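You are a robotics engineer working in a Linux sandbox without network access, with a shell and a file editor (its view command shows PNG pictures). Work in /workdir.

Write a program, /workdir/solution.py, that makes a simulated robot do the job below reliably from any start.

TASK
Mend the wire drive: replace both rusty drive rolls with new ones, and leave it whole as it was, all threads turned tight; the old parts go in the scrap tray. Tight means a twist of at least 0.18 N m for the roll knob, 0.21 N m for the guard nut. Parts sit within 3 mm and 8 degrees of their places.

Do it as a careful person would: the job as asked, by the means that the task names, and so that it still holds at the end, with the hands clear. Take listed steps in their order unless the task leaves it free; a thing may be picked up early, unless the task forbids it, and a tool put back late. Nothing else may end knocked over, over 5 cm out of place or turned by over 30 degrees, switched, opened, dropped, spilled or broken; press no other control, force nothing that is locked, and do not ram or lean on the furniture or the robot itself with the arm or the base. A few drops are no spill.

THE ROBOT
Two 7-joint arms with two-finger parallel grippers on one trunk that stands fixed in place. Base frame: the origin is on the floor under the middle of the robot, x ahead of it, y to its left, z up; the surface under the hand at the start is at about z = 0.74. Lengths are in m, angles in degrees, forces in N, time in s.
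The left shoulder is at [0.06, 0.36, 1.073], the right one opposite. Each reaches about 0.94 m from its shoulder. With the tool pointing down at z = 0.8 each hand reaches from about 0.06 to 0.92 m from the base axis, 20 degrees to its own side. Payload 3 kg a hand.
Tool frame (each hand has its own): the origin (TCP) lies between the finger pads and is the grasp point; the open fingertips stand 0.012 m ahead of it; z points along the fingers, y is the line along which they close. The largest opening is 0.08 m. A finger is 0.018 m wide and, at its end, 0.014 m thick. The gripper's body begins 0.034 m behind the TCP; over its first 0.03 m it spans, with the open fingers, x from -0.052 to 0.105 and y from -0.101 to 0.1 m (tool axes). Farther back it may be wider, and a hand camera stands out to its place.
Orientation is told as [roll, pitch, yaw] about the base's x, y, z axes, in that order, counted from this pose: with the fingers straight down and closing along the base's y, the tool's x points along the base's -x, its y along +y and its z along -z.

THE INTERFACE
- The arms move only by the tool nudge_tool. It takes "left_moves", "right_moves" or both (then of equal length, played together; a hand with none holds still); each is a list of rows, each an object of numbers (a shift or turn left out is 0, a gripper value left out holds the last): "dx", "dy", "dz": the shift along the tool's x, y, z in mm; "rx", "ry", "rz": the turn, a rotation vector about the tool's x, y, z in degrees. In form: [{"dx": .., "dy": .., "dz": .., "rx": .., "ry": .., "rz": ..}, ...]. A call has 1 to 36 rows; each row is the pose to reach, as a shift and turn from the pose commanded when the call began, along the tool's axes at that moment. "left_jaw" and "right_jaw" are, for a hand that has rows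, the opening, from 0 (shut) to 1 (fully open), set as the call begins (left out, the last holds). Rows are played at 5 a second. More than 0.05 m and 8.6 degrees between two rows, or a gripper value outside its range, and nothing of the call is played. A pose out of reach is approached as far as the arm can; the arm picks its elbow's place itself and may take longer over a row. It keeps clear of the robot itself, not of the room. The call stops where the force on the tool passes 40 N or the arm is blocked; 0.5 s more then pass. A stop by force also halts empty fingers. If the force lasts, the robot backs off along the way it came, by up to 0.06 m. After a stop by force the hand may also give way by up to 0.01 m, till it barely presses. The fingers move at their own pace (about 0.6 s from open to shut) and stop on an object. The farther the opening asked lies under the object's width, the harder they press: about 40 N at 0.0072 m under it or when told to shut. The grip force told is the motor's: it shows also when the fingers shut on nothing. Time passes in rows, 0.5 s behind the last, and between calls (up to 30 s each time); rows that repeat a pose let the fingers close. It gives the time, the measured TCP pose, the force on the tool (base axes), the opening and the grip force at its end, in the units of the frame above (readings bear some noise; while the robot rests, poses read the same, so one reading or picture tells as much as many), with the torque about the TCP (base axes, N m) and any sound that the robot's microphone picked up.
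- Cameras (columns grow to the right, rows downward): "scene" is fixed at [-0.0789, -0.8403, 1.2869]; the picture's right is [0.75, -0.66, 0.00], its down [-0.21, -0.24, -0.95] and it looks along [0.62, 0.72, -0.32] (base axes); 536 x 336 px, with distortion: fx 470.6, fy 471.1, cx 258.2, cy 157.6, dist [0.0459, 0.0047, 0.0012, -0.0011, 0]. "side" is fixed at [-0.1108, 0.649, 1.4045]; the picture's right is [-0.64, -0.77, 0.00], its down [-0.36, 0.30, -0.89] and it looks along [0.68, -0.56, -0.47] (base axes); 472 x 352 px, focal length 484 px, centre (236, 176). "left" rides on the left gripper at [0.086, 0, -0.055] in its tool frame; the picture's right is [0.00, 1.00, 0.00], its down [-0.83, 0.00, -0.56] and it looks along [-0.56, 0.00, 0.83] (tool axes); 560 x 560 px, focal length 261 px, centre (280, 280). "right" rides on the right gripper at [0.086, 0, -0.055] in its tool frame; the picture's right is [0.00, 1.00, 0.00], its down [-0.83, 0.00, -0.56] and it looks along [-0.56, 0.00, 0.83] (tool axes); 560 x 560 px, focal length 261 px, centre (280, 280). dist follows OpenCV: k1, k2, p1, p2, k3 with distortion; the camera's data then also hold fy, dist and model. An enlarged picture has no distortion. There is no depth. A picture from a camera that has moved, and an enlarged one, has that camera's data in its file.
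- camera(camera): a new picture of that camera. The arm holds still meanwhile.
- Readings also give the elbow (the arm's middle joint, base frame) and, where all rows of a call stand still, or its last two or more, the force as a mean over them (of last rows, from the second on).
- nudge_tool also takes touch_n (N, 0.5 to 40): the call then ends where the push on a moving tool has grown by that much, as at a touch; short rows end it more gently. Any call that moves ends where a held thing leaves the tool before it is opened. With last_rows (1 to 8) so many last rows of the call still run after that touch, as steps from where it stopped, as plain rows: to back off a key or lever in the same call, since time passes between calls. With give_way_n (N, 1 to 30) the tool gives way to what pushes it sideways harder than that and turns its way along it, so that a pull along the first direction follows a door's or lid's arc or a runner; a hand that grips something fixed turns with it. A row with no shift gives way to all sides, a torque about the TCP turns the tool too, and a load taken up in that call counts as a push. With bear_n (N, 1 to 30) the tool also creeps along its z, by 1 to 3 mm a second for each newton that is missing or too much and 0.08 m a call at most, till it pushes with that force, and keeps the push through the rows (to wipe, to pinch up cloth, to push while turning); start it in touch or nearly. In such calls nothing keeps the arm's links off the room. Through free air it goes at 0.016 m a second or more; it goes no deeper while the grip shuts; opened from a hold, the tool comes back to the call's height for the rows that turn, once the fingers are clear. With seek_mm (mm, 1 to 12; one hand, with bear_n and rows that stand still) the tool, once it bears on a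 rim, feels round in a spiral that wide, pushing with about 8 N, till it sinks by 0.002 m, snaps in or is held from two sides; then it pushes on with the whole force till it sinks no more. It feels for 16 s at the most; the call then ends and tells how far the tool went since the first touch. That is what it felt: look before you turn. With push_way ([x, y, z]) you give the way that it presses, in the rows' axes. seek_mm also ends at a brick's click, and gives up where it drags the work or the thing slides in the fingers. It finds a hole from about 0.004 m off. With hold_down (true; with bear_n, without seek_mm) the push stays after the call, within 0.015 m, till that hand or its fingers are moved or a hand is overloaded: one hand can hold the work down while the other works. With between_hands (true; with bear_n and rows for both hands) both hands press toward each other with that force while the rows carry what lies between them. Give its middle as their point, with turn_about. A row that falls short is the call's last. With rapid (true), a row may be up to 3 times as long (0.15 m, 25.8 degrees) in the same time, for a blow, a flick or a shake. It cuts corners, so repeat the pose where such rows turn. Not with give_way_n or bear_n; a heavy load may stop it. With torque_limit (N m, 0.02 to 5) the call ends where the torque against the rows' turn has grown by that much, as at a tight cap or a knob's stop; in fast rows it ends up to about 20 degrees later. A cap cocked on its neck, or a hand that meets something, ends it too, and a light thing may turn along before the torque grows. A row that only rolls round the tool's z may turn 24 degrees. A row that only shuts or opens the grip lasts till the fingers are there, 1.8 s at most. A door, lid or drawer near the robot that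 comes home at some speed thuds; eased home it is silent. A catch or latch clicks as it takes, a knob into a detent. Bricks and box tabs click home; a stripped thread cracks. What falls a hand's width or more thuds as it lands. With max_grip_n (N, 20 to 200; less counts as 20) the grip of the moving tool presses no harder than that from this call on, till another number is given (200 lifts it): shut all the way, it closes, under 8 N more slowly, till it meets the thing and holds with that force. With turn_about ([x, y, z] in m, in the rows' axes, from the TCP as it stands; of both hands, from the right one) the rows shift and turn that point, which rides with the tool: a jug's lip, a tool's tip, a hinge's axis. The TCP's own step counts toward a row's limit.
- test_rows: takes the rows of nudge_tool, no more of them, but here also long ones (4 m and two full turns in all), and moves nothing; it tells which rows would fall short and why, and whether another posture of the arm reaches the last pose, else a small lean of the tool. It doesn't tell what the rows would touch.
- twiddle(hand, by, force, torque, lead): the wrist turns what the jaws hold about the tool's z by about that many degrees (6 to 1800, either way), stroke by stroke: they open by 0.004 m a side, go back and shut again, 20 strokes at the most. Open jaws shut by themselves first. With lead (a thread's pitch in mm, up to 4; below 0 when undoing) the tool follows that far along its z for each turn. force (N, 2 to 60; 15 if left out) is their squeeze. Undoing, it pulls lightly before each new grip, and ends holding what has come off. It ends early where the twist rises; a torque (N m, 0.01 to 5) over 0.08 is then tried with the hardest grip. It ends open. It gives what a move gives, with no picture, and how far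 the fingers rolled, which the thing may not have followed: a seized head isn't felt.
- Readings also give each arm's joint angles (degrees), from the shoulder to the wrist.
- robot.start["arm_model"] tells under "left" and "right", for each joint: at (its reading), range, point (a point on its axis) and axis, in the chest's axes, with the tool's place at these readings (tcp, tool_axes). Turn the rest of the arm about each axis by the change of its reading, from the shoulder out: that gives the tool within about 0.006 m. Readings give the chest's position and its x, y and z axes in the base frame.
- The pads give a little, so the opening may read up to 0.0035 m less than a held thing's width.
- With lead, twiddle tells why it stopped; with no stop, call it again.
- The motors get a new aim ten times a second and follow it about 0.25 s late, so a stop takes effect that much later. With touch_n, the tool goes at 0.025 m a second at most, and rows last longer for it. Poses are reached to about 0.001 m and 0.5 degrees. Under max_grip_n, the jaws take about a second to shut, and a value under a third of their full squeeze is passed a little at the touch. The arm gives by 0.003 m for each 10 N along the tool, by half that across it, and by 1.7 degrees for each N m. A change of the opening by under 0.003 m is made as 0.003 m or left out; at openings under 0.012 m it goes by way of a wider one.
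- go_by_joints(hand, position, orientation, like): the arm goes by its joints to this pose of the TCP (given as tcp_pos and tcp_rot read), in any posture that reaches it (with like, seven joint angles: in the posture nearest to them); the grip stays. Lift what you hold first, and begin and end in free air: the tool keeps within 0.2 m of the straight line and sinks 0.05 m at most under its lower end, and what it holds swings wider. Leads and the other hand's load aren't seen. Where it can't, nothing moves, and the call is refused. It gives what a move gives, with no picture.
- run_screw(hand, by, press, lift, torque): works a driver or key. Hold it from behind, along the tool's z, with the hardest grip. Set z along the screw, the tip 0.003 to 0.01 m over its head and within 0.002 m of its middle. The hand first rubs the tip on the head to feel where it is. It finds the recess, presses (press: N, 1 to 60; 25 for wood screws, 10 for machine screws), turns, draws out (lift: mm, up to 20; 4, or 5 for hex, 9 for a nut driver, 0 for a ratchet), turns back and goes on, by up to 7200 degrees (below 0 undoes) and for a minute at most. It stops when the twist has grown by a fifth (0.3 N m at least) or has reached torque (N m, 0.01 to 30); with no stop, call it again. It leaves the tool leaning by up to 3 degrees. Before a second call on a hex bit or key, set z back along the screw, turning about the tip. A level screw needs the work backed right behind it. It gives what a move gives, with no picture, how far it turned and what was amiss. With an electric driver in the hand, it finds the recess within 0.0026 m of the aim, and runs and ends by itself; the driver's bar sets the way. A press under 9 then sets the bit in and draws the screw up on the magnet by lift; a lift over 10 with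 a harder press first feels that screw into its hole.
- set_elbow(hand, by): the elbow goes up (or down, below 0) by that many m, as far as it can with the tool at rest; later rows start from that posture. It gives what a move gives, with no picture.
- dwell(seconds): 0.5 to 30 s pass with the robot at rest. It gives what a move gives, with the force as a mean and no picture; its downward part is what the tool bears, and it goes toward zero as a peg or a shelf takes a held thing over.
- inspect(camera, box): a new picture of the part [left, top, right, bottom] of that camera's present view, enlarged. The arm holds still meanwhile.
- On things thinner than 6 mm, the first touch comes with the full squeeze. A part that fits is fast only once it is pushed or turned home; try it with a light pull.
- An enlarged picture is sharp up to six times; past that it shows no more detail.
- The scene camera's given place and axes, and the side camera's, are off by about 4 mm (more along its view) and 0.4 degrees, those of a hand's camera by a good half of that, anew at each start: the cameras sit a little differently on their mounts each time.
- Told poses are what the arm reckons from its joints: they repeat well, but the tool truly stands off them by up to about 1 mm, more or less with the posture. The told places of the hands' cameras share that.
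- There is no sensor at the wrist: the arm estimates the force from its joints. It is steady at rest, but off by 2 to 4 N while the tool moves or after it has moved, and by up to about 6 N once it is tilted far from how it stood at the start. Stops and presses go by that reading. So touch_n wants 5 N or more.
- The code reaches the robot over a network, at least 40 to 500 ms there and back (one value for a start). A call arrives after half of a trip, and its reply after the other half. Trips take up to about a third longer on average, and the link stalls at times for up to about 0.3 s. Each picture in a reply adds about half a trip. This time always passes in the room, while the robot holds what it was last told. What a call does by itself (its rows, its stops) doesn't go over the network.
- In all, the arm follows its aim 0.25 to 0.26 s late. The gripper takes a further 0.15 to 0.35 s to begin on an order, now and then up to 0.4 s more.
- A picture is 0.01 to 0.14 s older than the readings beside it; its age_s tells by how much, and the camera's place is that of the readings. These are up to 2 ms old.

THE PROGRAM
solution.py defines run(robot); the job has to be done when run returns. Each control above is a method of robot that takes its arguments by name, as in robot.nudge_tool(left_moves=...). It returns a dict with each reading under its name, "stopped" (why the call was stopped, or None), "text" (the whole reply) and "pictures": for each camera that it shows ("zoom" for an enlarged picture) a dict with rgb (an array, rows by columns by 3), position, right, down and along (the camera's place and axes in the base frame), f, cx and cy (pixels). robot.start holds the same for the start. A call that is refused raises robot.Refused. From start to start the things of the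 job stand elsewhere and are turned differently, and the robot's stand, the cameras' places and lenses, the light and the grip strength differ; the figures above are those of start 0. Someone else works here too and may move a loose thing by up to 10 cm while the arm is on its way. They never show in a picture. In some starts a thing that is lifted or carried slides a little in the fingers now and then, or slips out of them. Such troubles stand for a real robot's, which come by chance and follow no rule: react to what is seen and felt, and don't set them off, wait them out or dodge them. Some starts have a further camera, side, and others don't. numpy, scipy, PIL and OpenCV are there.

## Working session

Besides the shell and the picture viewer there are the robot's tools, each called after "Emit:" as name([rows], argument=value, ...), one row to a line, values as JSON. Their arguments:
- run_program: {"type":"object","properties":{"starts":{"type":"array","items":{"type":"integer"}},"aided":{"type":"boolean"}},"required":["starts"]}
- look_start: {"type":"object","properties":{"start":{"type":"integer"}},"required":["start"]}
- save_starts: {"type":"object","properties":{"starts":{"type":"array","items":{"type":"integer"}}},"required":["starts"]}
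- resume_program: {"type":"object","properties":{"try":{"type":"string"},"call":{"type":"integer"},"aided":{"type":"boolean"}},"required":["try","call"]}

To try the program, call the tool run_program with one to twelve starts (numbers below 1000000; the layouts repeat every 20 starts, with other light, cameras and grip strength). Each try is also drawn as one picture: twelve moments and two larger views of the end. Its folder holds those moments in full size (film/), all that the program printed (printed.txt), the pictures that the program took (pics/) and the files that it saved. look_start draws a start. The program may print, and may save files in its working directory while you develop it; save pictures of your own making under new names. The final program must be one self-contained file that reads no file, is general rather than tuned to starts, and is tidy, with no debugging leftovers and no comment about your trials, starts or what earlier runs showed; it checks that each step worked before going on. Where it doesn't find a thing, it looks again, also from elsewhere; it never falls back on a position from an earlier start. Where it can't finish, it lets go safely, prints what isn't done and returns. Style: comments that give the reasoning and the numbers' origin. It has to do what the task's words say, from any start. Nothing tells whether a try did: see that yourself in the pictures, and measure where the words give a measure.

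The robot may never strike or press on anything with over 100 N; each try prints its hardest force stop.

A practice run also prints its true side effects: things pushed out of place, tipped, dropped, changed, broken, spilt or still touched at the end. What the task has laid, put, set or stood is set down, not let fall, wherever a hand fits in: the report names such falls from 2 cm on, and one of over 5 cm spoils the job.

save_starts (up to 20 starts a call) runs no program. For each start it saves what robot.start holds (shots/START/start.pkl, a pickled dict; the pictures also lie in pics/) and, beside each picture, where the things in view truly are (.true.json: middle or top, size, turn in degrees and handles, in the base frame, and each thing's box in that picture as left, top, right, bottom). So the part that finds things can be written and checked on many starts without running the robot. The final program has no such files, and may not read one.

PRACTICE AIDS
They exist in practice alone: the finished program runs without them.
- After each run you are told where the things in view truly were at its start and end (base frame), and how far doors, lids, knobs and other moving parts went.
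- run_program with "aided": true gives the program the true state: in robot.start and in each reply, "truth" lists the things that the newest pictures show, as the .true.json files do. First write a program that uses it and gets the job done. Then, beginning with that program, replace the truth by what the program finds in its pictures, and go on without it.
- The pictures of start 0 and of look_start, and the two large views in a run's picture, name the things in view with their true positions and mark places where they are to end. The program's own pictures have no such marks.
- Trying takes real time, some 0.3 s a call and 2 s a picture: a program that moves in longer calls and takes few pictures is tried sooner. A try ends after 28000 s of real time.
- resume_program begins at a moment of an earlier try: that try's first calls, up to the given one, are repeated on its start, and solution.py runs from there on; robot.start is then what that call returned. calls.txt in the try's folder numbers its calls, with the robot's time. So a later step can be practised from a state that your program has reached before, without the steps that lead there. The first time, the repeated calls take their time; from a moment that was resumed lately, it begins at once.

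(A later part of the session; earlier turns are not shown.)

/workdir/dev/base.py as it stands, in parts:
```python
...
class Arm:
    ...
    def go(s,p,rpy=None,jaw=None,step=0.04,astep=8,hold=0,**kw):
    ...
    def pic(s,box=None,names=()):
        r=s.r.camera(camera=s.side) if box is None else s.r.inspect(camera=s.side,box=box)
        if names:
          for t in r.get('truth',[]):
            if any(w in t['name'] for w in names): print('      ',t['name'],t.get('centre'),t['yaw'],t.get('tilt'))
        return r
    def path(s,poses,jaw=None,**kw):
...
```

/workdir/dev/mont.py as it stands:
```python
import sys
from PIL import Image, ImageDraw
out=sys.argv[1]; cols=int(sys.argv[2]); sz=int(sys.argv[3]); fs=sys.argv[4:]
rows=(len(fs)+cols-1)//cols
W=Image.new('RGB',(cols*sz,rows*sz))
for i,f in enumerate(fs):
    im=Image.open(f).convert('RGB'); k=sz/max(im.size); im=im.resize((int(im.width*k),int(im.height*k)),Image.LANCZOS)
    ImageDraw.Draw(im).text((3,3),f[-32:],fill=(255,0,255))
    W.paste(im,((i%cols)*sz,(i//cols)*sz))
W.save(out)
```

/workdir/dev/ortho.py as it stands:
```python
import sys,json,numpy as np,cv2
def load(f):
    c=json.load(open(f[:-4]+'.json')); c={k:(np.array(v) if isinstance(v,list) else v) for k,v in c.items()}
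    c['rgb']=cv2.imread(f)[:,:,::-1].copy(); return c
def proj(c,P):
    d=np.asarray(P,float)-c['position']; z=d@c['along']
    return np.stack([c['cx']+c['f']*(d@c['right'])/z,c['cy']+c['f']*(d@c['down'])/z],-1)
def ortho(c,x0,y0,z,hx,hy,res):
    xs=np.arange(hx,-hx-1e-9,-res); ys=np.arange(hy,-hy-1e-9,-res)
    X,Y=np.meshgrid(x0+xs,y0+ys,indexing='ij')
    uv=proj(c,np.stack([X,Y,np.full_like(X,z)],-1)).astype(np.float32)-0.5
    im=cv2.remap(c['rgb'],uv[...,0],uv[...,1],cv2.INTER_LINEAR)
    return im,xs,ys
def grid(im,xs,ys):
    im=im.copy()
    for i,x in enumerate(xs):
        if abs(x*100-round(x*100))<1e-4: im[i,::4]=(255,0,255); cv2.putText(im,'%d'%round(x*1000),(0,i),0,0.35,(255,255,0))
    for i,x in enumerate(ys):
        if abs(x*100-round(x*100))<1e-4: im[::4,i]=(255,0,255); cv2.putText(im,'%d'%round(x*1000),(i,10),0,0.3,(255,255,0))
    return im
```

```bash
cd /workdir; R=$(ls -d runs/* | tail -1); cut -c1-220 $R/log.txt | grep -v "^right_\|^chest"
```

```text
grip 502.3 yaw -30.2 z 0.8256 Tz 0.01 Fz 0.9 g 40.1 0.0253 knob 45.0 None
turn 506.3 yaw -150.2 z 0.8251 Tz -0.18 Fz 1.1 g 39.8 0.0253 knob -75.0 None
grip 510.7 yaw -30.2 z 0.8255 Tz -0.04 Fz 0.5 g 39.9 0.0253 knob -75.0 None
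turn 514.3 yaw -150.6 z 0.8254 Tz -0.1 Fz 0.2 g 39.9 0.0253 knob 164.0 None
grip 518.8 yaw -30.6 z 0.8257 Tz -0.14 Fz -0.3 g 39.8 0.0253 knob 164.0 None
    ['stopped in row 6 (left hand): the torque grew by the amount asked; the commanded pose is now the measured one']
turn 521.2 yaw -72.8 z 0.8255 Tz -0.13 Fz 0.9 g 39.8 0.0253 knob 122.0 stopped in row 6 (left hand): the torque grew by the amount asked; the commanded pose is now the measured one
clock: 521.2
left_tcp_pos: [0.7155, 0.0342, 0.8255]
left_tcp_rot: [0.0, 0.0, -72.8]
left_wrist_force: [-0.2, -1.9, 0.9]
left_wrist_torque: [0.05, -0.2, -0.13]
left_opening: 0.0253
left_grasp_force: 39.8
left_joint angles: [21.9, 50.2, 5.9, 79.4, -5.9, 50.7, -43.3]
left_elbow: [0.3311, 0.2419, 1.2119]
left joints allow a turn about the tool's z of: [180.0, -180.0]
stopped in row 6 (left hand): the torque grew by the amount asked; the commanded pose is now the measured one
hold 522.6 yaw -72.8 z 0.8255 Tz -0.13 Fz 2.3 g 40.1 0.0253 knob 122.0 None
step -74.8 523.8 yaw -74.6 z 0.8255 Tz -0.08 Fz 0.5 g 40.0 0.0253 knob 120.0 None
step -76.8 525.8 yaw -76.4 z 0.8255 Tz -0.16 Fz -2.0 g 40.4 0.0253 knob 118.0 None
step -78.8 527.0 yaw -78.7 z 0.8255 Tz -0.09 Fz -4.3 g 40.3 0.0253 knob 116.0 None
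step -80.8 528.2 yaw -80.5 z 0.8255 Tz -0.06 Fz -1.2 g 40.0 0.0253 knob 114.0 None
step -82.8 529.4 yaw -82.4 z 0.8255 Tz 0.0 Fz -4.7 g 40.3 0.0253 knob 112.0 None
step -84.8 530.6 yaw -84.7 z 0.8255 Tz -0.03 Fz -2.5 g 40.0 0.0253 knob 110.0 None
step -86.8 531.8 yaw -86.9 z 0.8255 Tz 0.06 Fz -3.3 g 40.6 0.0253 knob 108.0 None
step -88.8 533.0 yaw -88.7 z 0.8255 Tz -0.01 Fz -4.5 g 39.9 0.0253 knob 106.0 None
step -90.8 534.2 yaw -90.7 z 0.8255 Tz 0.02 Fz -3.3 g 40.3 0.0253 knob 104.0 None
step -92.8 535.4 yaw -92.7 z 0.8255 Tz 0.04 Fz -2.0 g 40.2 0.0253 knob 102.0 None
step -94.8 536.6 yaw -94.7 z 0.8255 Tz -0.01 Fz -3.2 g 40.1 0.0253 knob 100.0 None
step -96.8 537.8 yaw -96.7 z 0.8255 Tz 0.02 Fz -2.7 g 39.6 0.0253 knob 98.0 None
step -98.8 539.0 yaw -98.5 z 0.8254 Tz 0.06 Fz -3.6 g 39.8 0.0253 knob 96.0 None
step -100.8 540.2 yaw -100.6 z 0.8254 Tz 0.0 Fz -3.2 g 40.0 0.0253 knob 94.0 None
step -102.8 541.4 yaw -102.5 z 0.8254 Tz 0.04 Fz -3.8 g 39.9 0.0253 knob 92.0 None
step -104.8 542.6 yaw -104.5 z 0.8254 Tz 0.04 Fz -2.3 g 40.0 0.0253 knob 90.0 None
step -106.8 543.8 yaw -106.6 z 0.8254 Tz -0.04 Fz -2.4 g 39.9 0.0253 knob 88.0 None
step -108.8 545.0 yaw -108.6 z 0.8254 Tz 0.02 Fz -3.8 g 40.3 0.0253 knob 86.0 None
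step -110.8 546.2 yaw -110.6 z 0.8254 Tz -0.03 Fz -2.6 g 39.7 0.0253 knob 84.0 None
step -112.8 547.4 yaw -112.6 z 0.8254 Tz -0.04 Fz -4.3 g 39.6 0.0253 knob 82.0 None
step -114.8 548.6 yaw -114.6 z 0.8254 Tz -0.11 Fz -2.9 g 40.1 0.0253 knob 80.0 None
step -116.8 549.8 yaw -116.7 z 0.8254 Tz -0.1 Fz -2.8 g 40.2 0.0253 knob 78.0 None
step -118.8 551.0 yaw -118.7 z 0.8254 Tz -0.03 Fz -3.3 g 40.3 0.0253 knob 76.0 None
step -120.8 552.2 yaw -120.8 z 0.8254 Tz -0.05 Fz -3.9 g 39.9 0.0253 knob 74.0 None
step -122.8 553.4 yaw -122.6 z 0.8254 Tz 0.0 Fz -4.3 g 39.8 0.0253 knob 72.0 None
step -124.8 554.6 yaw -124.7 z 0.8254 Tz 0.04 Fz -3.1 g 40.4 0.0253 knob 70.0 None
step -126.8 555.8 yaw -126.7 z 0.8253 Tz 0.01 Fz -5.2 g 40.4 0.0253 knob 68.0 None
step -128.8 557.0 yaw -128.7 z 0.8253 Tz -0.03 Fz -3.9 g 39.4 0.0253 knob 66.0 None
step -130.8 558.2 yaw -130.7 z 0.8253 Tz 0.03 Fz -4.5 g 39.5 0.0253 knob 64.0 None
step -132.8 559.4 yaw -132.7 z 0.8253 Tz 0.02 Fz -4.5 g 40.5 0.0253 knob 62.0 None
step -134.8 560.6 yaw -134.7 z 0.8253 Tz -0.1 Fz -3.8 g 39.9 0.0253 knob 60.0 None
step -136.8 561.8 yaw -136.8 z 0.8253 Tz -0.01 Fz -3.3 g 39.8 0.0253 knob 58.0 None
step -138.8 563.0 yaw -138.6 z 0.8253 Tz 0.0 Fz -3.7 g 40.0 0.0253 knob 56.0 None
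step -140.8 564.2 yaw -140.6 z 0.8253 Tz 0.0 Fz -1.8 g 39.5 0.0253 knob 54.0 None
step -142.8 565.4 yaw -142.5 z 0.8253 Tz 0.02 Fz -2.1 g 40.1 0.0253 knob 52.0 None
step -144.8 566.6 yaw -144.5 z 0.8253 Tz 0.06 Fz -3.2 g 40.2 0.0253 knob 50.0 None
step -146.8 567.8 yaw -146.5 z 0.8253 Tz -0.03 Fz -3.9 g 40.2 0.0253 knob 48.0 None
step -148.8 569.0 yaw -148.6 z 0.8253 Tz -0.07 Fz -4.4 g 40.2 0.0253 knob 46.0 None
open 571.3 yaw -150.8 z 0.826 Tz -0.19 Fz 0.7 g 0.1 0.0342 knob 45.0 None
back 573.1 yaw -30.4 z 0.8268 Tz -0.08 Fz 1.0 g 0.1 0.0342 knob 45.0 None
grip 574.9 yaw -30.7 z 0.8266 Tz -0.1 Fz 2.7 g 39.9 0.025 knob 45.0 None
step -30.8 576.1 yaw -30.7 z 0.8266 Tz -0.06 Fz 1.2 g 40.1 0.025 knob 45.0 None
step -32.8 577.4 yaw -32.6 z 0.8266 Tz -0.01 Fz 0.1 g 39.7 0.025 knob 43.0 None
```

```bash
cd /workdir; cat dev/base.py > solution.py; cat >> solution.py <<'E'
import sys
def run(robot):
    sys.stdout=open('log.txt','w')
    L=Arm(robot,'left')
    p=np.array([0.7156,0.0343,0.8262])
    def short(t=''):
        r=L.last; k=[t for t in r['truth'] if t['name']=='roll knob' and t['centre'][1]>0]
        print(t,r['clock'],'yaw',r['left_tcp_rot'][2],'Tz',r['left_wrist_torque'][2],'Fz',r['left_wrist_force'][2],'g',r['left_grasp_force'],r['left_opening'],'knob',k[0]['yaw'] if k else None,r['stopped'],flush=True)
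    L.show=lambda t:None
    y=-32.6
    for i in range(28):
        y-=4
        L.path([(p,y)]*3); short('step %.1f'%y)
        if i%9==0:
            for j in range(2):
                L.last=robot.dwell(seconds=2); short('dwell')
    sys.stdout.flush()
E
```

```text
(no output)
```

Emit:
resume_program(try="010_start0", call=230, aided=true)

```text
start 0: the program ran to its end; ended at 632 s after 36 calls; force stops 0; side effects: wd knob0 is still touched; picture: runs/011_start0/film.png
truly, at the start (base frame, m): new drive roll middle [0.665, 0.159, 0.747], turned -159.0 degrees; new drive roll middle [0.504, 0.092, 0.747], turned 149.0 degrees; roll guard middle [0.716, -0.005, 0.812], turned -90.0 degrees; guard nut middle [0.716, -0.005, 0.844], turned -90.0 degrees; rusty drive roll middle [0.716, 0.034, 0.803], turned -90.0 degrees; rusty drive roll middle [0.716, -0.044, 0.803], turned -90.0 degrees; scrap tray top [0.696, -0.23, 0.744], turned -90.0 degrees; star knob middle [0.646, -0.363, 0.753], turned -90.0 degrees; stop pin middle [0.638, -0.436, 0.775], turned -90.0 degrees; stop pin middle [0.7, -0.436, 0.775], turned -90.0 degrees; scrap tray middle [0.696, -0.23, 0.755], turned -90.0 degrees; star knob middle [0.736, -0.363, 0.753], turned -90.0 degrees; stop pin middle [0.638, -0.494, 0.775], turned -90.0 degrees; stop pin middle [0.762, -0.436, 0.775], turned -90.0 degrees; stop pin middle [0.7, -0.494, 0.775], turned -90.0 degrees; stop pin middle [0.762, -0.494, 0.775], turned -90.0 degrees
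truly, at the end (base frame, m): new drive roll middle [0.716, 0.034, 0.803], turned -180.0 degrees; new drive roll middle [0.504, 0.092, 0.747], turned 149.0 degrees; roll guard middle [0.568, -0.021, 0.762], turned -90.0 degrees; roll knob middle [0.716, 0.034, 0.818], turned 7.0 degrees; roll knob middle [0.716, -0.044, 0.818], turned -90.0 degrees; guard nut middle [0.58, 0.169, 0.75], turned -91.0 degrees; rusty drive roll middle [0.682, -0.152, 0.747], turned -90.0 degrees; rusty drive roll middle [0.716, -0.044, 0.803], turned -90.0 degrees; scrap tray top [0.696, -0.23, 0.744], turned -90.0 degrees; wire drive leaflet middle [0.981, -0.037, 0.873], turned -89.0 degrees; scrap tray middle [0.696, -0.23, 0.755], turned -90.0 degrees; stop pin middle [0.638, -0.436, 0.775], turned -90.0 degrees; stop pin middle [0.638, -0.494, 0.775], turned -90.0 degrees; star knob middle [0.736, -0.363, 0.753], turned -90.0 degrees; star knob middle [0.646, -0.363, 0.753], turned -90.0 degrees; stop pin middle [0.7, -0.436, 0.775], turned -90.0 degrees
```

```bash
cd /workdir; R=$(ls -d runs/* | tail -1); cut -c1-220 $R/log.txt | grep -v "^right_\|^chest"
```

```text
step -36.6 578.5 yaw -36.6 Tz 0.06 Fz 0.5 g 40.3 0.025 knob 39.0 None
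dwell 581.1 yaw -36.6 Tz -0.02 Fz 2.0 g 40.0 0.025 knob 39.0 None
dwell 583.7 yaw -36.6 Tz 0.1 Fz 0.5 g 40.1 0.025 knob 39.0 None
step -40.6 584.9 yaw -40.6 Tz 0.06 Fz -0.2 g 39.6 0.025 knob 35.0 None
step -44.6 586.1 yaw -44.5 Tz 0.09 Fz 0.2 g 39.9 0.025 knob 31.0 None
step -48.6 587.3 yaw -48.5 Tz 0.11 Fz -0.2 g 40.3 0.025 knob 27.0 None
step -52.6 588.5 yaw -52.5 Tz 0.09 Fz 1.4 g 40.3 0.025 knob 23.0 None
step -56.6 589.7 yaw -56.2 Tz 0.22 Fz 0.2 g 39.8 0.025 knob 20.0 None
step -60.6 590.9 yaw -60.2 Tz 0.17 Fz 1.8 g 40.0 0.0253 knob 17.0 None
step -64.6 592.1 yaw -64.3 Tz 0.41 Fz 0.0 g 39.8 0.0253 knob 13.0 None
step -68.6 593.3 yaw -68.2 Tz 0.46 Fz -0.2 g 40.1 0.0253 knob 10.0 None
step -72.6 594.5 yaw -72.3 Tz 0.29 Fz 1.3 g 40.1 0.0253 knob 9.0 None
dwell 597.1 yaw -72.5 Tz 0.22 Fz 0.6 g 40.3 0.0253 knob 9.0 None
dwell 599.7 yaw -72.5 Tz 0.34 Fz 0.5 g 39.6 0.0253 knob 9.0 None
step -76.6 600.9 yaw -76.1 Tz 0.13 Fz 1.6 g 40.3 0.0256 knob 9.0 None
step -80.6 602.1 yaw -80.3 Tz 0.02 Fz 1.2 g 40.2 0.0256 knob 9.0 None
step -84.6 603.3 yaw -84.3 Tz 0.05 Fz 2.3 g 39.8 0.0256 knob 9.0 None
step -88.6 604.5 yaw -88.6 Tz 0.01 Fz 0.3 g 39.8 0.0256 knob 9.0 None
step -92.6 605.7 yaw -92.8 Tz -0.11 Fz 0.4 g 40.0 0.0253 knob 9.0 None
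step -96.6 606.9 yaw -96.4 Tz 0.06 Fz 0.1 g 40.0 0.025 knob 9.0 None
step -100.6 608.1 yaw -99.9 Tz 0.45 Fz 0.4 g 39.2 0.0253 knob 8.0 None
step -104.6 609.3 yaw -103.9 Tz 0.25 Fz 3.5 g 39.5 0.0253 knob 8.0 None
step -108.6 610.5 yaw -108.4 Tz 0.06 Fz 1.1 g 40.0 0.0256 knob 8.0 None
dwell 613.1 yaw -108.6 Tz 0.01 Fz 0.7 g 40.5 0.0256 knob 8.0 None
dwell 615.7 yaw -108.7 Tz -0.07 Fz 2.3 g 39.6 0.0256 knob 8.0 None
step -112.6 616.9 yaw -112.4 Tz 0.01 Fz 1.3 g 39.7 0.0256 knob 8.0 None
step -116.6 618.1 yaw -116.4 Tz 0.03 Fz 0.4 g 40.2 0.0256 knob 8.0 None
step -120.6 619.3 yaw -120.6 Tz -0.01 Fz 1.5 g 39.9 0.0253 knob 8.0 None
step -124.6 620.5 yaw -124.6 Tz -0.11 Fz 0.9 g 40.2 0.0253 knob 8.0 None
step -128.6 621.7 yaw -128.4 Tz 0.09 Fz 0.8 g 40.0 0.025 knob 7.0 None
step -132.6 622.9 yaw -132.2 Tz 0.26 Fz 2.1 g 40.3 0.0253 knob 7.0 None
step -136.6 624.1 yaw -136.0 Tz 0.28 Fz 1.9 g 40.2 0.0256 knob 7.0 None
step -140.6 625.3 yaw -140.1 Tz 0.13 Fz 0.4 g 39.4 0.0256 knob 7.0 None
step -144.6 626.7 yaw -144.3 Tz 0.06 Fz 0.3 g 40.0 0.0256 knob 7.0 None
dwell 629.3 yaw -144.6 Tz -0.13 Fz 0.5 g 40.2 0.0256 knob 7.0 None
dwell 631.9 yaw -144.6 Tz -0.13 Fz 0.5 g 39.9 0.0256 knob 7.0 None
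```

```bash
cd /workdir; cat > dev/cols.py <<'E'
import sys,json,pickle,glob; sys.path.insert(0,'dev')
from ortho import *
for s in range(20):
    d=pickle.load(open(f'shots/{s}/start.pkl','rb'))
    T={}
    for f in glob.glob(f'shots/{s}/pics/*.true.json'):
        for t in json.load(open(f))['things']:
            if 'centre' in t: T[t['name']]=np.array(t['centre'])
    o=f'{s:2d}'
    for cam in ('left','right'):
        c=d['pictures'][cam]; hsv=cv2.cvtColor(cv2.blur(c['rgb'],(3,3)),cv2.COLOR_RGB2HSV)
        o+=' | '
        for P in (T['roll guard']+[0,0.05,0.022],T['guard nut']+[0,0.009,0.01],T['roll guard']+[-0.12,-0.1,-0.072]):
            u,v=proj(c,P).astype(int)
            o+=' %-12s'%(','.join(map(str,hsv[v,u])) if 0<=u<560 and 0<=v<500 else '-')
    print(o)
E
python3 dev/cols.py
```

```text
 0 |  24,200,222   3,170,187    64,65,126    |  23,199,234   2,174,171    62,54,138   
 1 |  22,209,171   2,187,142    53,60,98     |  24,203,158   3,180,133    59,57,99    
 2 |  23,206,162   3,181,135    57,62,95     |  24,204,156   3,183,128    60,62,95    
 3 |  23,209,206   3,184,168    51,66,108    |  23,201,209   3,177,171    54,60,123   
 4 |  23,206,173   2,177,143    65,63,97     |  24,195,187   3,172,154    64,57,108   
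 5 |  24,205,183   2,177,148    61,51,111    |  23,207,175   3,190,141    53,62,99    
 6 |  22,209,176   3,182,143    -            |  22,206,204   2,182,160    50,63,114   
 7 |  24,206,187   3,180,152    63,58,101    |  23,208,186   2,185,154    55,64,99    
 8 |  24,201,223   2,176,187    62,58,136    |  23,204,238   3,177,195    55,62,136   
 9 |  22,214,163   3,191,135    50,67,92     |  22,207,185   5,198,151    49,72,110   
10 |  23,206,187   3,178,149    58,57,107    |  23,204,184   12,177,157   59,56,104   
11 |  23,209,182   3,185,150    54,69,104    |  23,201,188   3,177,151    59,55,106   
12 |  24,205,203   2,194,112    58,61,112    |  23,202,246   36,19,200    55,65,133   
13 |  25,207,184   3,180,149    -            |  24,205,183   2,181,141    60,59,95    
14 |  23,206,225   3,181,186    56,63,126    |  22,201,200   5,192,159    53,55,111   
15 |  24,205,168   3,178,129    -            |  25,201,200   6,174,157    61,61,108   
16 |  23,207,217   2,180,174    59,58,96     |  22,206,246   9,140,148    52,61,105   
17 |  23,204,179   2,192,105    63,59,104    |  24,193,213   7,185,168    66,54,122   
18 |  24,199,179   2,174,145    68,64,96     |  26,184,183   1,156,149    77,72,110   
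19 |  23,198,194   3,179,138    -            |  23,198,144   2,176,116    63,55,88    
```

View /workdir/v/left1.png

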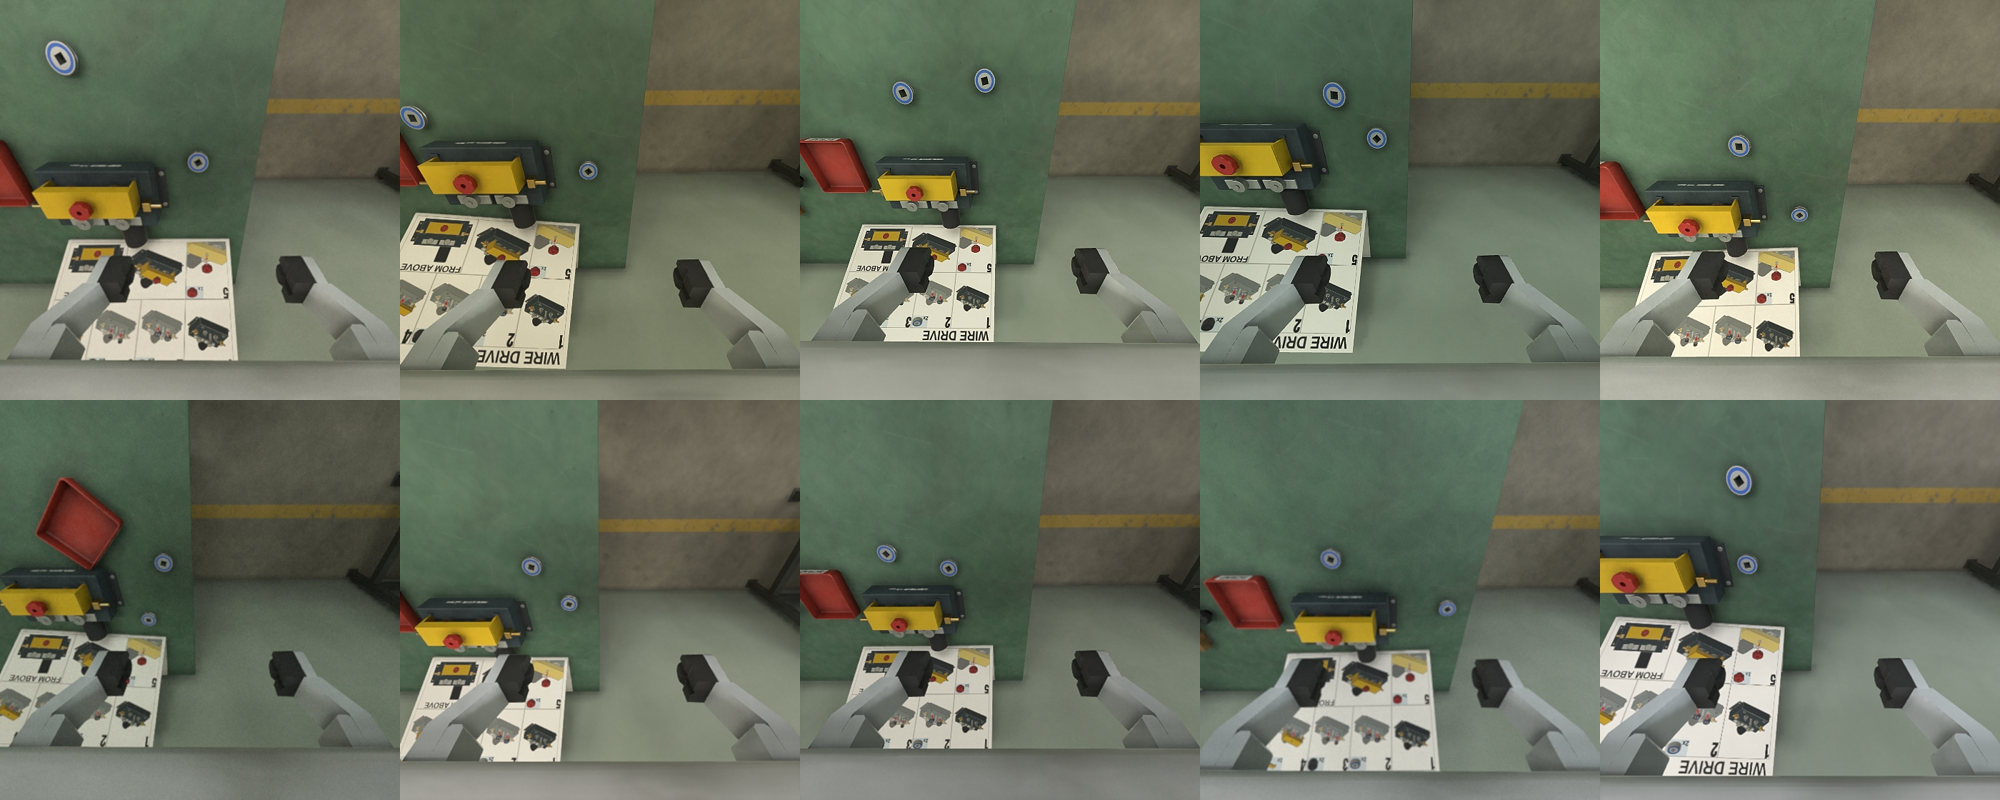

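```bash
cd /workdir; cat dev/base.py > solution.py; cat >> solution.py <<'E'
def run(robot):
    L=Arm(robot,'left'); Rr=Arm(robot,'right')
    L.show=Rr.show=lambda t:None
    L.go([0.48,0.2,1.10],[0,0,0]); Rr.go([0.48,-0.2,1.10],[0,0,0]); L.pic(); Rr.pic()
    L.go([0.55,0.15,0.93],[0,0,0],jaw=0.4)
    Rr.go([0.52,-0.25,1.03],[0,-56,90])
    Rr.pic([200,190,360,350])
    L.go([0.55,0.15,0.93],[0,0,-90])
    Rr.pic([200,190,360,350])
E
```

```text
(no output)
```

Emit:
run_program(starts=[15], aided=true)

```text
start 15: the program ran to its end; ended at 11 s after 9 calls; force stops 0; side effects: none; picture: runs/012_start15/film.png
truly, at the start (base frame, m): new drive roll middle [0.609, 0.141, 0.747], turned -108.0 degrees; new drive roll middle [0.775, 0.081, 0.747], turned -85.0 degrees; roll guard middle [0.666, -0.105, 0.812], turned -90.0 degrees; guard nut middle [0.666, -0.105, 0.844], turned -90.0 degrees; rusty drive roll middle [0.666, -0.066, 0.803], turned -90.0 degrees; rusty drive roll middle [0.666, -0.144, 0.803], turned -90.0 degrees; scrap tray top [0.532, -0.017, 0.744], turned 46.0 degrees; scrap tray middle [0.532, -0.017, 0.755], turned 46.0 degrees; star knob middle [0.596, -0.463, 0.753], turned -90.0 degrees
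truly, at the end (base frame, m): new drive roll middle [0.609, 0.141, 0.747], turned -108.0 degrees; new drive roll middle [0.775, 0.081, 0.747], turned -85.0 degrees; roll guard middle [0.666, -0.105, 0.812], turned -90.0 degrees; guard nut middle [0.666, -0.105, 0.844], turned -90.0 degrees; rusty drive roll middle [0.666, -0.066, 0.803], turned -90.0 degrees; rusty drive roll middle [0.666, -0.144, 0.803], turned -90.0 degrees; scrap tray top [0.532, -0.017, 0.744], turned 46.0 degrees; scrap tray middle [0.532, -0.017, 0.755], turned 46.0 degrees; star knob middle [0.596, -0.463, 0.753], turned -90.0 degrees; star knob middle [0.686, -0.463, 0.753], turned -90.0 degrees; stop pin middle [0.588, -0.536, 0.775], turned -90.0 degrees; stop pin middle [0.65, -0.536, 0.775], turned -90.0 degrees; stop pin middle [0.712, -0.536, 0.775], turned -90.0 degrees; stop pin middle [0.588, -0.594, 0.775], turned -90.0 degrees; stop pin middle [0.65, -0.594, 0.775], turned -90.0 degrees
```

```bash
cd /workdir; R=$(ls -d runs/* | tail -1); python3 dev/mont.py v/m.png 4 500 $(ls $R/pics/*.png | grep -v 000_ | tail -13); cat $R/pics/*zoom.json; ls $R/pics
```

```text
{"position": [0.5201, -0.3428, 0.9902], "right": [-1.0, -0.0005, -0.0001], "down": [-0.0, -0.0069, 1.0], "along": [-0.0005, 1.0, 0.0069], "f": 913.5, "cx": 280.0, "cy": 315.0, "age_s": 0.109}{"position": [0.5201, -0.3428, 0.9902], "right": [-1.0, 0.0, 0.0004], "down": [0.0005, -0.0063, 1.0], "along": [0.0001, 1.0, 0.0063], "f": 913.5, "cx": 280.0, "cy": 315.0, "age_s": 0.088}000_left.json
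000_left.png
000_right.json
000_right.png
000_scene.json
000_scene.png
000_side.json
000_side.png
003_left.json
003_left.png
004_right.json
004_right.png
008_zoom.json
008_zoom.png
010_zoom.json
010_zoom.png
```

View /workdir/v/m.png

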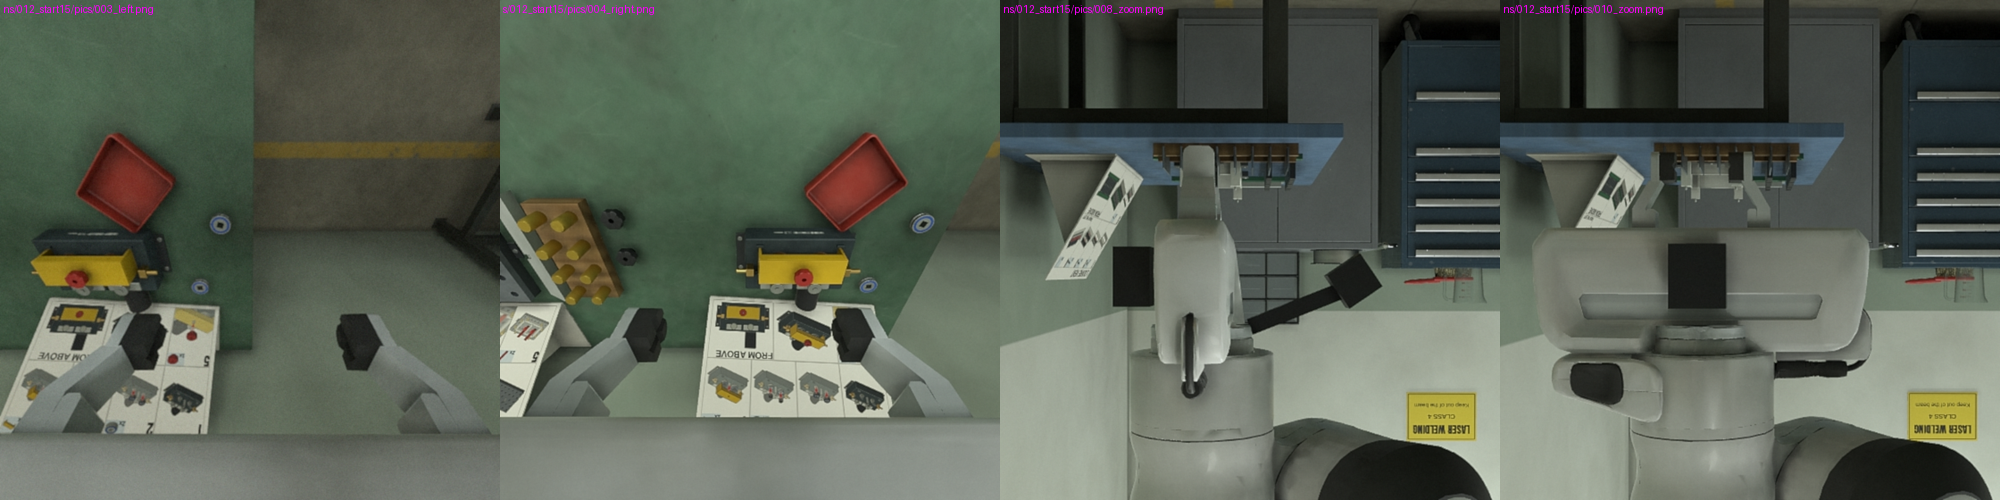

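```bash
cd /workdir; python3 - <<'E'
import sys; sys.path.insert(0,'dev')
from ortho import *
items=[('runs/002_start0/pics/013_zoom.png',0.716,-0.002,0.854),('runs/008_start0/pics/114_zoom.png',0.643,0.248,0.756),('runs/008_start0/pics/137_zoom.png',0.668,0.159,0.754),('runs/005_start0/pics/043_left.png',0.576,-0.021,0.784),('runs/008_start0/pics/124_zoom.png',0.719,0.034,0.796),('runs/005_start0/pics/047_zoom.png',0.716,0.037,0.826)]
ims=[grid(*ortho(load(f),x,y,z,0.025,0.025,0.0001)) for f,x,y,z in items]
cv2.imwrite('v/m.png',np.vstack([np.hstack(ims[:3]),np.hstack(ims[3:])])[:,:,::-1])
E
```

```text
(no output)
```

View /workdir/v/m.png

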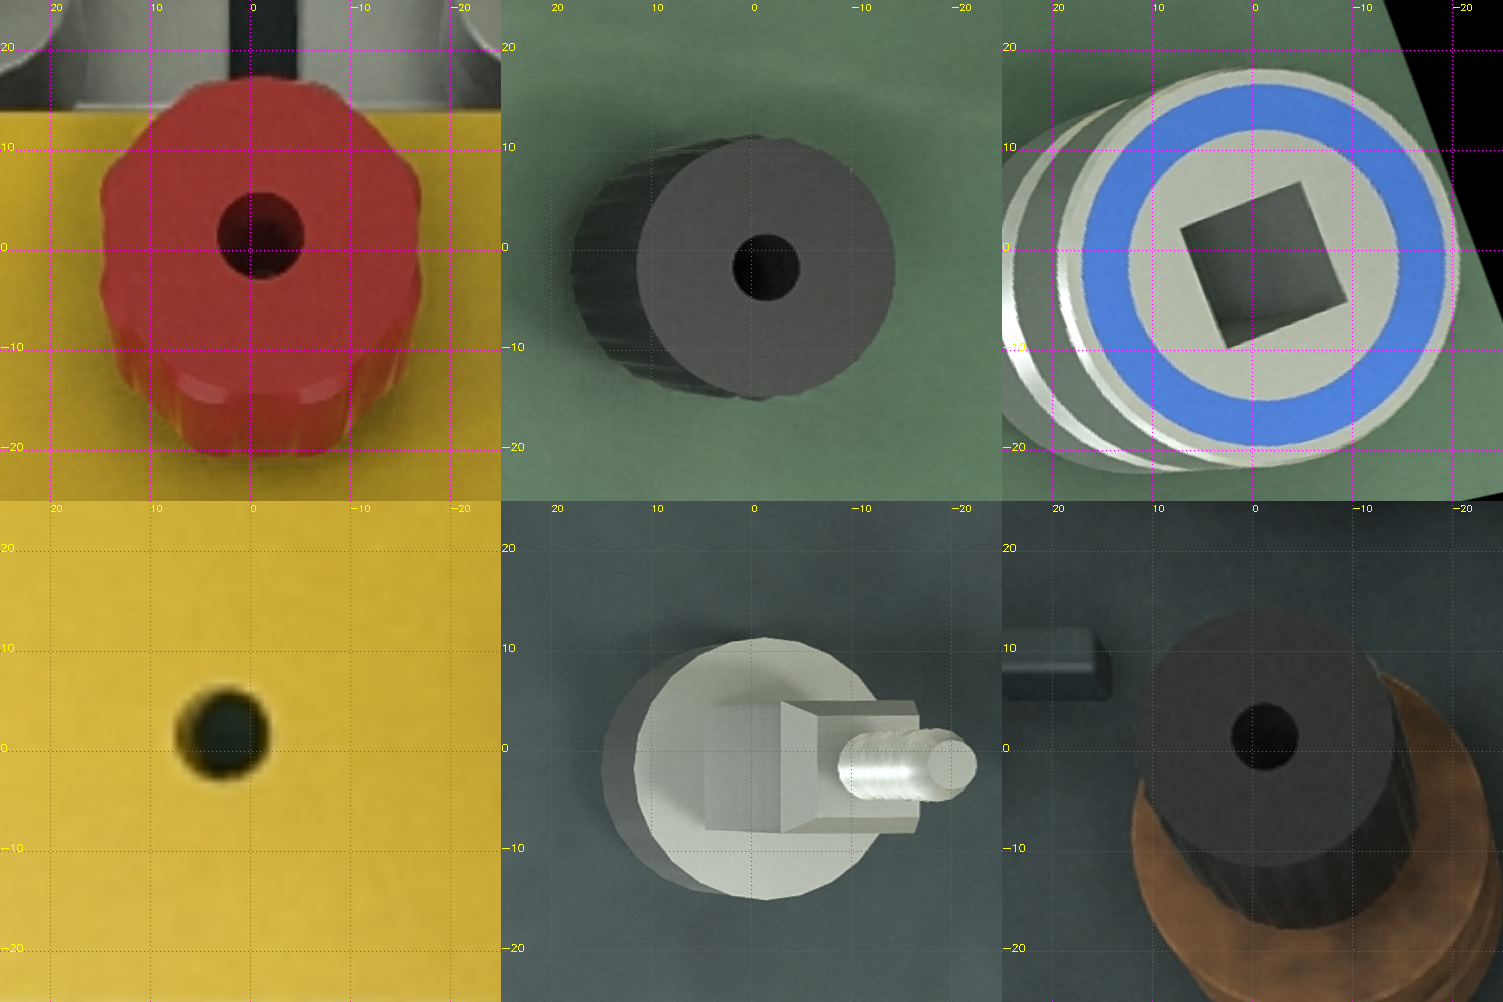

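```bash
cd /workdir; cat > main.py <<'E'
"""Mend the wire drive: swap both rusty drive rolls for new ones.

The leaflet builds the drive as rolls, roll knobs, guard, guard nut. The program undoes
that from the top, lays the old rolls in the scrap tray and builds it up again in the
leaflet's order. Both hands always point straight down, so a pose is a point and a yaw.
Lengths are in m and angles in degrees. The parts' sizes were measured in enlarged
pictures of the hand cameras; all places come from the pictures of the present run.
"""
from dataclasses import dataclass
from typing import Callable

import cv2
import numpy as np
from scipy.spatial.transform import Rotation

# Heights: the bench is given, the rest is the drive's build.
BENCH = 0.740
TRAY_FLOOR = BENCH + 0.004
TRAY_RIM = BENCH + 0.030
DECK = BENCH + 0.050          # top of the drive's housing; the guard stands on it
ROLL_SEAT = DECK + 0.006      # shoulder of a shaft
POST_TOP = DECK + 0.056       # tip of the guard's stud
TRAVEL = BENCH + 0.160        # TCP height at which even the held guard clears the post by 18 mm
HOVER = 0.100                 # TCP over a part's top for a close look; open fingers clear all

SHAFT_OFFSET = 0.039          # each shaft from the post, along the guard
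TRAY_SIZE = (0.135, 0.115)

# A hand that points down ends 0.80 m from its shoulder (arm model); stay short of that.
REACH = 0.793
EASY_REACH = 0.770            # leaves the elbow bent enough for fine work
SHOULDER = (0.06, 0.36)
FULL_OPENING = 0.08

# The twist aimed at is half as much again as the task's, since one torque reading
# scatters by 0.05 N m. The pads slip at about 0.55 N m under GRIP, which spares the threads.
TWIST_MARGIN = 0.12
GRIP = 40
TRIES = 4


class Unfinished(Exception):
    """A step failed and has no way left to succeed."""


class Dropped(Exception):
    """The held part has left the fingers."""


# ---------------------------------------------------------------- geometry

def unit(angle):
    return np.array([np.cos(np.radians(angle)), np.sin(np.radians(angle))])


def turned(points, angle):
    """2D points (rows) turned about the origin."""
    c, s = unit(angle)
    return np.asarray(points, float) @ np.array([[c, s], [-s, c]])


def nearest_turn(angle, period, to=0.0):
    """The angle that equals `angle` modulo `period` and lies nearest to `to`."""
    return to + (angle - to + period / 2) % period - period / 2


def distance(a, b):
    return float(np.linalg.norm(np.subtract(a, b)))


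def at(xy, z):
    return np.array([xy[0], xy[1], z], float)


def tool_axes(rpy):
    return Rotation.from_euler("xyz", rpy, degrees=True).as_matrix() @ np.diag([-1.0, 1.0, -1.0])


# ---------------------------------------------------------------- pictures

def colour_mask(rgb, hue, spread, saturation, value=30):
    """Pixels within `spread` of a hue (OpenCV's 0..180). Hue holds from light to light."""
    h, s, v = cv2.split(cv2.cvtColor(rgb, cv2.COLOR_RGB2HSV).astype(int))
    return (np.abs((h - hue + 90) % 180 - 90) <= spread) & (s >= saturation) & (v >= value)


def red(rgb):
    return colour_mask(rgb, 1, 6, 115)


def yellow(rgb):
    return colour_mask(rgb, 24, 7, 130, 60)


def blue(rgb):
    return colour_mask(rgb, 112, 12, 60, 70)


def rust(rgb):
    return colour_mask(rgb, 13, 6, 80, 20)


def green(rgb):
    return colour_mask(rgb, 65, 24, 36, 25)


def black(rgb):
    """Grey pixels that are clearly darker than the bench in the same picture."""
    bench = green(rgb)
    level = np.median(rgb[..., 1][bench]) if bench.any() else 110
    return (rgb.max(2) < 0.8 * level) & (np.ptp(rgb, axis=2) < 8 + 0.1 * rgb.max(2)) & rgb.any(2)


class Plan:
    """A picture redrawn on a level plane: rows run along x, columns along y."""

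    def __init__(self, picture, middle, z, half, step):
        n = int(round(half / step))
        self.corner = np.asarray(middle, float) - n * step
        self.step = step
        ticks = np.arange(2 * n + 1) * step
        x, y = np.meshgrid(self.corner[0] + ticks, self.corner[1] + ticks, indexing="ij")
        self.columns, self.rows = project(picture, np.dstack([x, y, np.full_like(x, z)]))
        # Smooth away the grain, and whatever is finer than the plan's cells.
        pixels_a_cell = step * picture["f"] / distance(picture["position"], at(middle, z))
        source = cv2.GaussianBlur(picture["rgb"], (0, 0), max(0.5, 0.5 * pixels_a_cell))
        self.rgb = cv2.remap(source, self.columns.astype(np.float32) - 0.5,
                             self.rows.astype(np.float32) - 0.5, cv2.INTER_LINEAR)

    def sample(self, layer, points):
        cells = ((np.asarray(points) - self.corner) / self.step).astype(np.float32)
        return cv2.remap(layer.astype(np.float32), cells[..., 1].copy(), cells[..., 0].copy(),
                         cv2.INTER_LINEAR, borderMode=cv2.BORDER_REPLICATE)

    def blobs(self, mask):
        """(middle, length, width, direction of the length) of each patch's tightest box."""
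        mask = cv2.morphologyEx(mask.astype(np.uint8), cv2.MORPH_CLOSE, np.ones((3, 3)))
        mask = cv2.morphologyEx(mask, cv2.MORPH_OPEN, np.ones((2, 2)))
        for outline in cv2.findContours(mask, cv2.RETR_EXTERNAL, cv2.CHAIN_APPROX_SIMPLE)[0]:
            middle, (a, b), angle = cv2.minAreaRect(outline[:, 0, ::-1].astype(np.float32))
            yield (self.corner + np.array(middle) * self.step, (max(a, b) + 1) * self.step,
                   (min(a, b) + 1) * self.step, angle if a >= b else angle + 90)

    def share_around(self, mask, middle, radius):
        ring = middle + radius * unit(np.arange(0, 360, 10)).T
        return float(self.sample(mask, ring[None]).mean())


def project(picture, points):
    rays = np.asarray(points, float) - picture["position"]
    depth = np.maximum(rays @ picture["along"], 1e-3)
    return (picture["cx"] + picture["f"] * (rays @ picture["right"]) / depth,
            picture["cy"] + picture["f"] * (rays @ picture["down"]) / depth)


def fit_circle(picture, guess, z, radius, weights, search):
    """Middle of a circle within `search` of the guess, or None.

    `weights` mix red, green and blue into a shade that rises outward across the circle.
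    """
    plan = Plan(picture, guess, z, radius + search + 0.003, 0.0002)
    shade = cv2.GaussianBlur(plan.rgb.astype(np.float32) @ np.float32(weights), (0, 0), 1.0)

    # Coarse: the middle at which the gradients along the circle point outward most.
    r = radius / plan.step
    i, j = np.mgrid[-int(r) - 4:int(r) + 5, -int(r) - 4:int(r) + 5]
    length = np.maximum(np.hypot(i, j), 1)
    band = np.exp(-0.5 * ((length - r) / 1.5) ** 2) / length
    score = sum(cv2.filter2D(slope, -1, (band * outward).astype(np.float32))
                for slope, outward in zip(np.gradient(shade), (i, j)))
    cells = np.moveaxis(np.indices(score.shape), 0, -1) * plan.step + plan.corner
    score[np.linalg.norm(cells - guess, axis=2) > search] = -np.inf
    middle = cells[np.unravel_index(score.argmax(), score.shape)]

    # Fine: the steepest point on each of 60 spokes, and a circle through those that agree.
    spokes = unit(np.arange(0, 360, 6)).T
    radii = radius + np.linspace(-0.0012, 0.0012, 49)
    profiles = plan.sample(shade, middle + spokes[:, None] * radii[None, :, None])
    edge = radii[np.gradient(cv2.blur(profiles, (5, 1)), axis=1).argmax(1)]
    clear = profiles[:, -8:].mean(1) - profiles[:, :8].mean(1) > 6
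    design = np.column_stack([spokes, np.ones(len(spokes))])
    good = clear
    for tolerance in (0.0006, 0.0004, 0.0003):
        if good.mean() < 0.55:
            return None
        fit = np.linalg.lstsq(design[good], edge[good], rcond=None)[0]
        good = clear & (np.abs(design @ fit - edge) < tolerance)
    if good.mean() < 0.55 or abs(fit[2] - radius) > 0.0004 + 0.03 * radius:
        return None
    return middle + fit[:2]


def square_direction(picture, middle, z):
    """Direction (modulo 90) of the sides of a roll's 12.8 mm square hole."""
    plan = Plan(picture, middle, z, 0.012, 0.0001)
    shade = plan.rgb.astype(np.float32).sum(2)
    along = np.linspace(-0.0055, 0.0055, 23)

    def side(depth, angle):
        line = np.column_stack([np.full_like(along, depth), along])
        return plan.sample(shade, np.array([middle + turned(line, angle + k) for k in range(0, 360, 90)]))

    angles = np.arange(0, 90, 0.5)
    contrast = np.array([(side(0.0067, a) - side(0.0061, a)).mean() for a in angles])
    # The peak is flat-topped; its middle is the mean direction of its upper part.
    weight = np.maximum(contrast - 0.7 * contrast.max(), 0)
    x, y = unit(4 * angles) @ weight
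    return float(np.degrees(np.arctan2(y, x)) / 4)


def guard_direction(picture, middle, z):
    """Direction (modulo 180) of the guard's length: the main axis of its yellow patch."""
    plan = Plan(picture, middle, z, 0.1, 0.0005)
    # The opening drops the brass wire guides, which are thin, if they touch the patch.
    mask = cv2.morphologyEx(yellow(plan.rgb).astype(np.uint8), cv2.MORPH_OPEN, np.ones((5, 5)))
    outlines = cv2.findContours(mask, cv2.RETR_EXTERNAL, cv2.CHAIN_APPROX_SIMPLE)[0]
    if not outlines:
        return None
    m = cv2.moments(cv2.convexHull(max(outlines, key=cv2.contourArea)))
    if m["m00"] * plan.step ** 2 < 0.8 * GUARD.length * GUARD.width:
        return None
    return float(np.degrees(np.arctan2(2 * m["mu11"], m["mu02"] - m["mu20"])) / 2)


# ---------------------------------------------------------------- parts

@dataclass(frozen=True)
class Kind:
    name: str
    width: float                # across the fingers
    length: float
    height: float
    grip: float                 # TCP over the part's top; the fingertips stay 3 mm over its rest
    colour: Callable
    mark: float = 0.0           # radius of the circle on its top that gives its middle
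    shade: tuple = ()           # colour mix that rises outward across that circle
    pitch: float = 0.0          # of its thread: M6 and M8
    tight: float = 0.0          # N m, from the task


NUT = Kind("guard nut", 0.032, 0.032, 0.020, -0.003, red, 0.0043, (1, -1, 0), 0.00125, 0.21)
KNOB = Kind("roll knob", 0.026, 0.026, 0.016, 0.0, black, 0.0033, (0.33, 0.33, 0.33), 0.001, 0.18)
GUARD = Kind("guard", 0.055, 0.156, 0.044, -0.008, yellow, 0.0047, (1, 0, -1))
NEW_ROLL = Kind("new roll", 0.040, 0.040, 0.014, 0.001, blue, 0.018, (1, 0, -1))
OLD_ROLL = Kind("rusty roll", 0.040, 0.040, 0.014, 0.001, rust)


@dataclass(eq=False)
class Part:
    kind: Kind
    xy: np.ndarray
    foot: float = BENCH
    direction: float = 0.0      # of the guard's length, or of a roll's square hole
    loose: bool = True          # lies by itself: not in a hand, on the drive or in the tray

    @property
    def top(self):
        return self.foot + self.kind.height


def spot_parts(picture, kind, middle, half, foot=BENCH, ground=green):
    """Rough middles of the things of a kind that lie on `ground` at height `foot`."""
    # At half height a part's top and its visible side spread equally to both sides of its
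    # middle. Of a new roll only the ring on its top is blue.
    level = foot + kind.height * (1.0 if kind in (NEW_ROLL, GUARD) else 0.5)
    plan = Plan(picture, middle, level, half, 0.001)
    around = ground(plan.rgb) if ground else None
    found = []
    for xy, length, width, _ in plan.blobs(kind.colour(plan.rgb)):
        slant = distance(xy, picture["position"][:2]) / (picture["position"][2] - level)
        spread = kind.height * slant + 0.005
        if (0.78 * kind.length < length < kind.length + spread
                and 0.78 * kind.width < width < kind.width + (spread if kind is GUARD else 0.007)
                and (around is None or plan.share_around(around, xy, length / 2 + 0.012) > 0.3)):
            found.append(xy)
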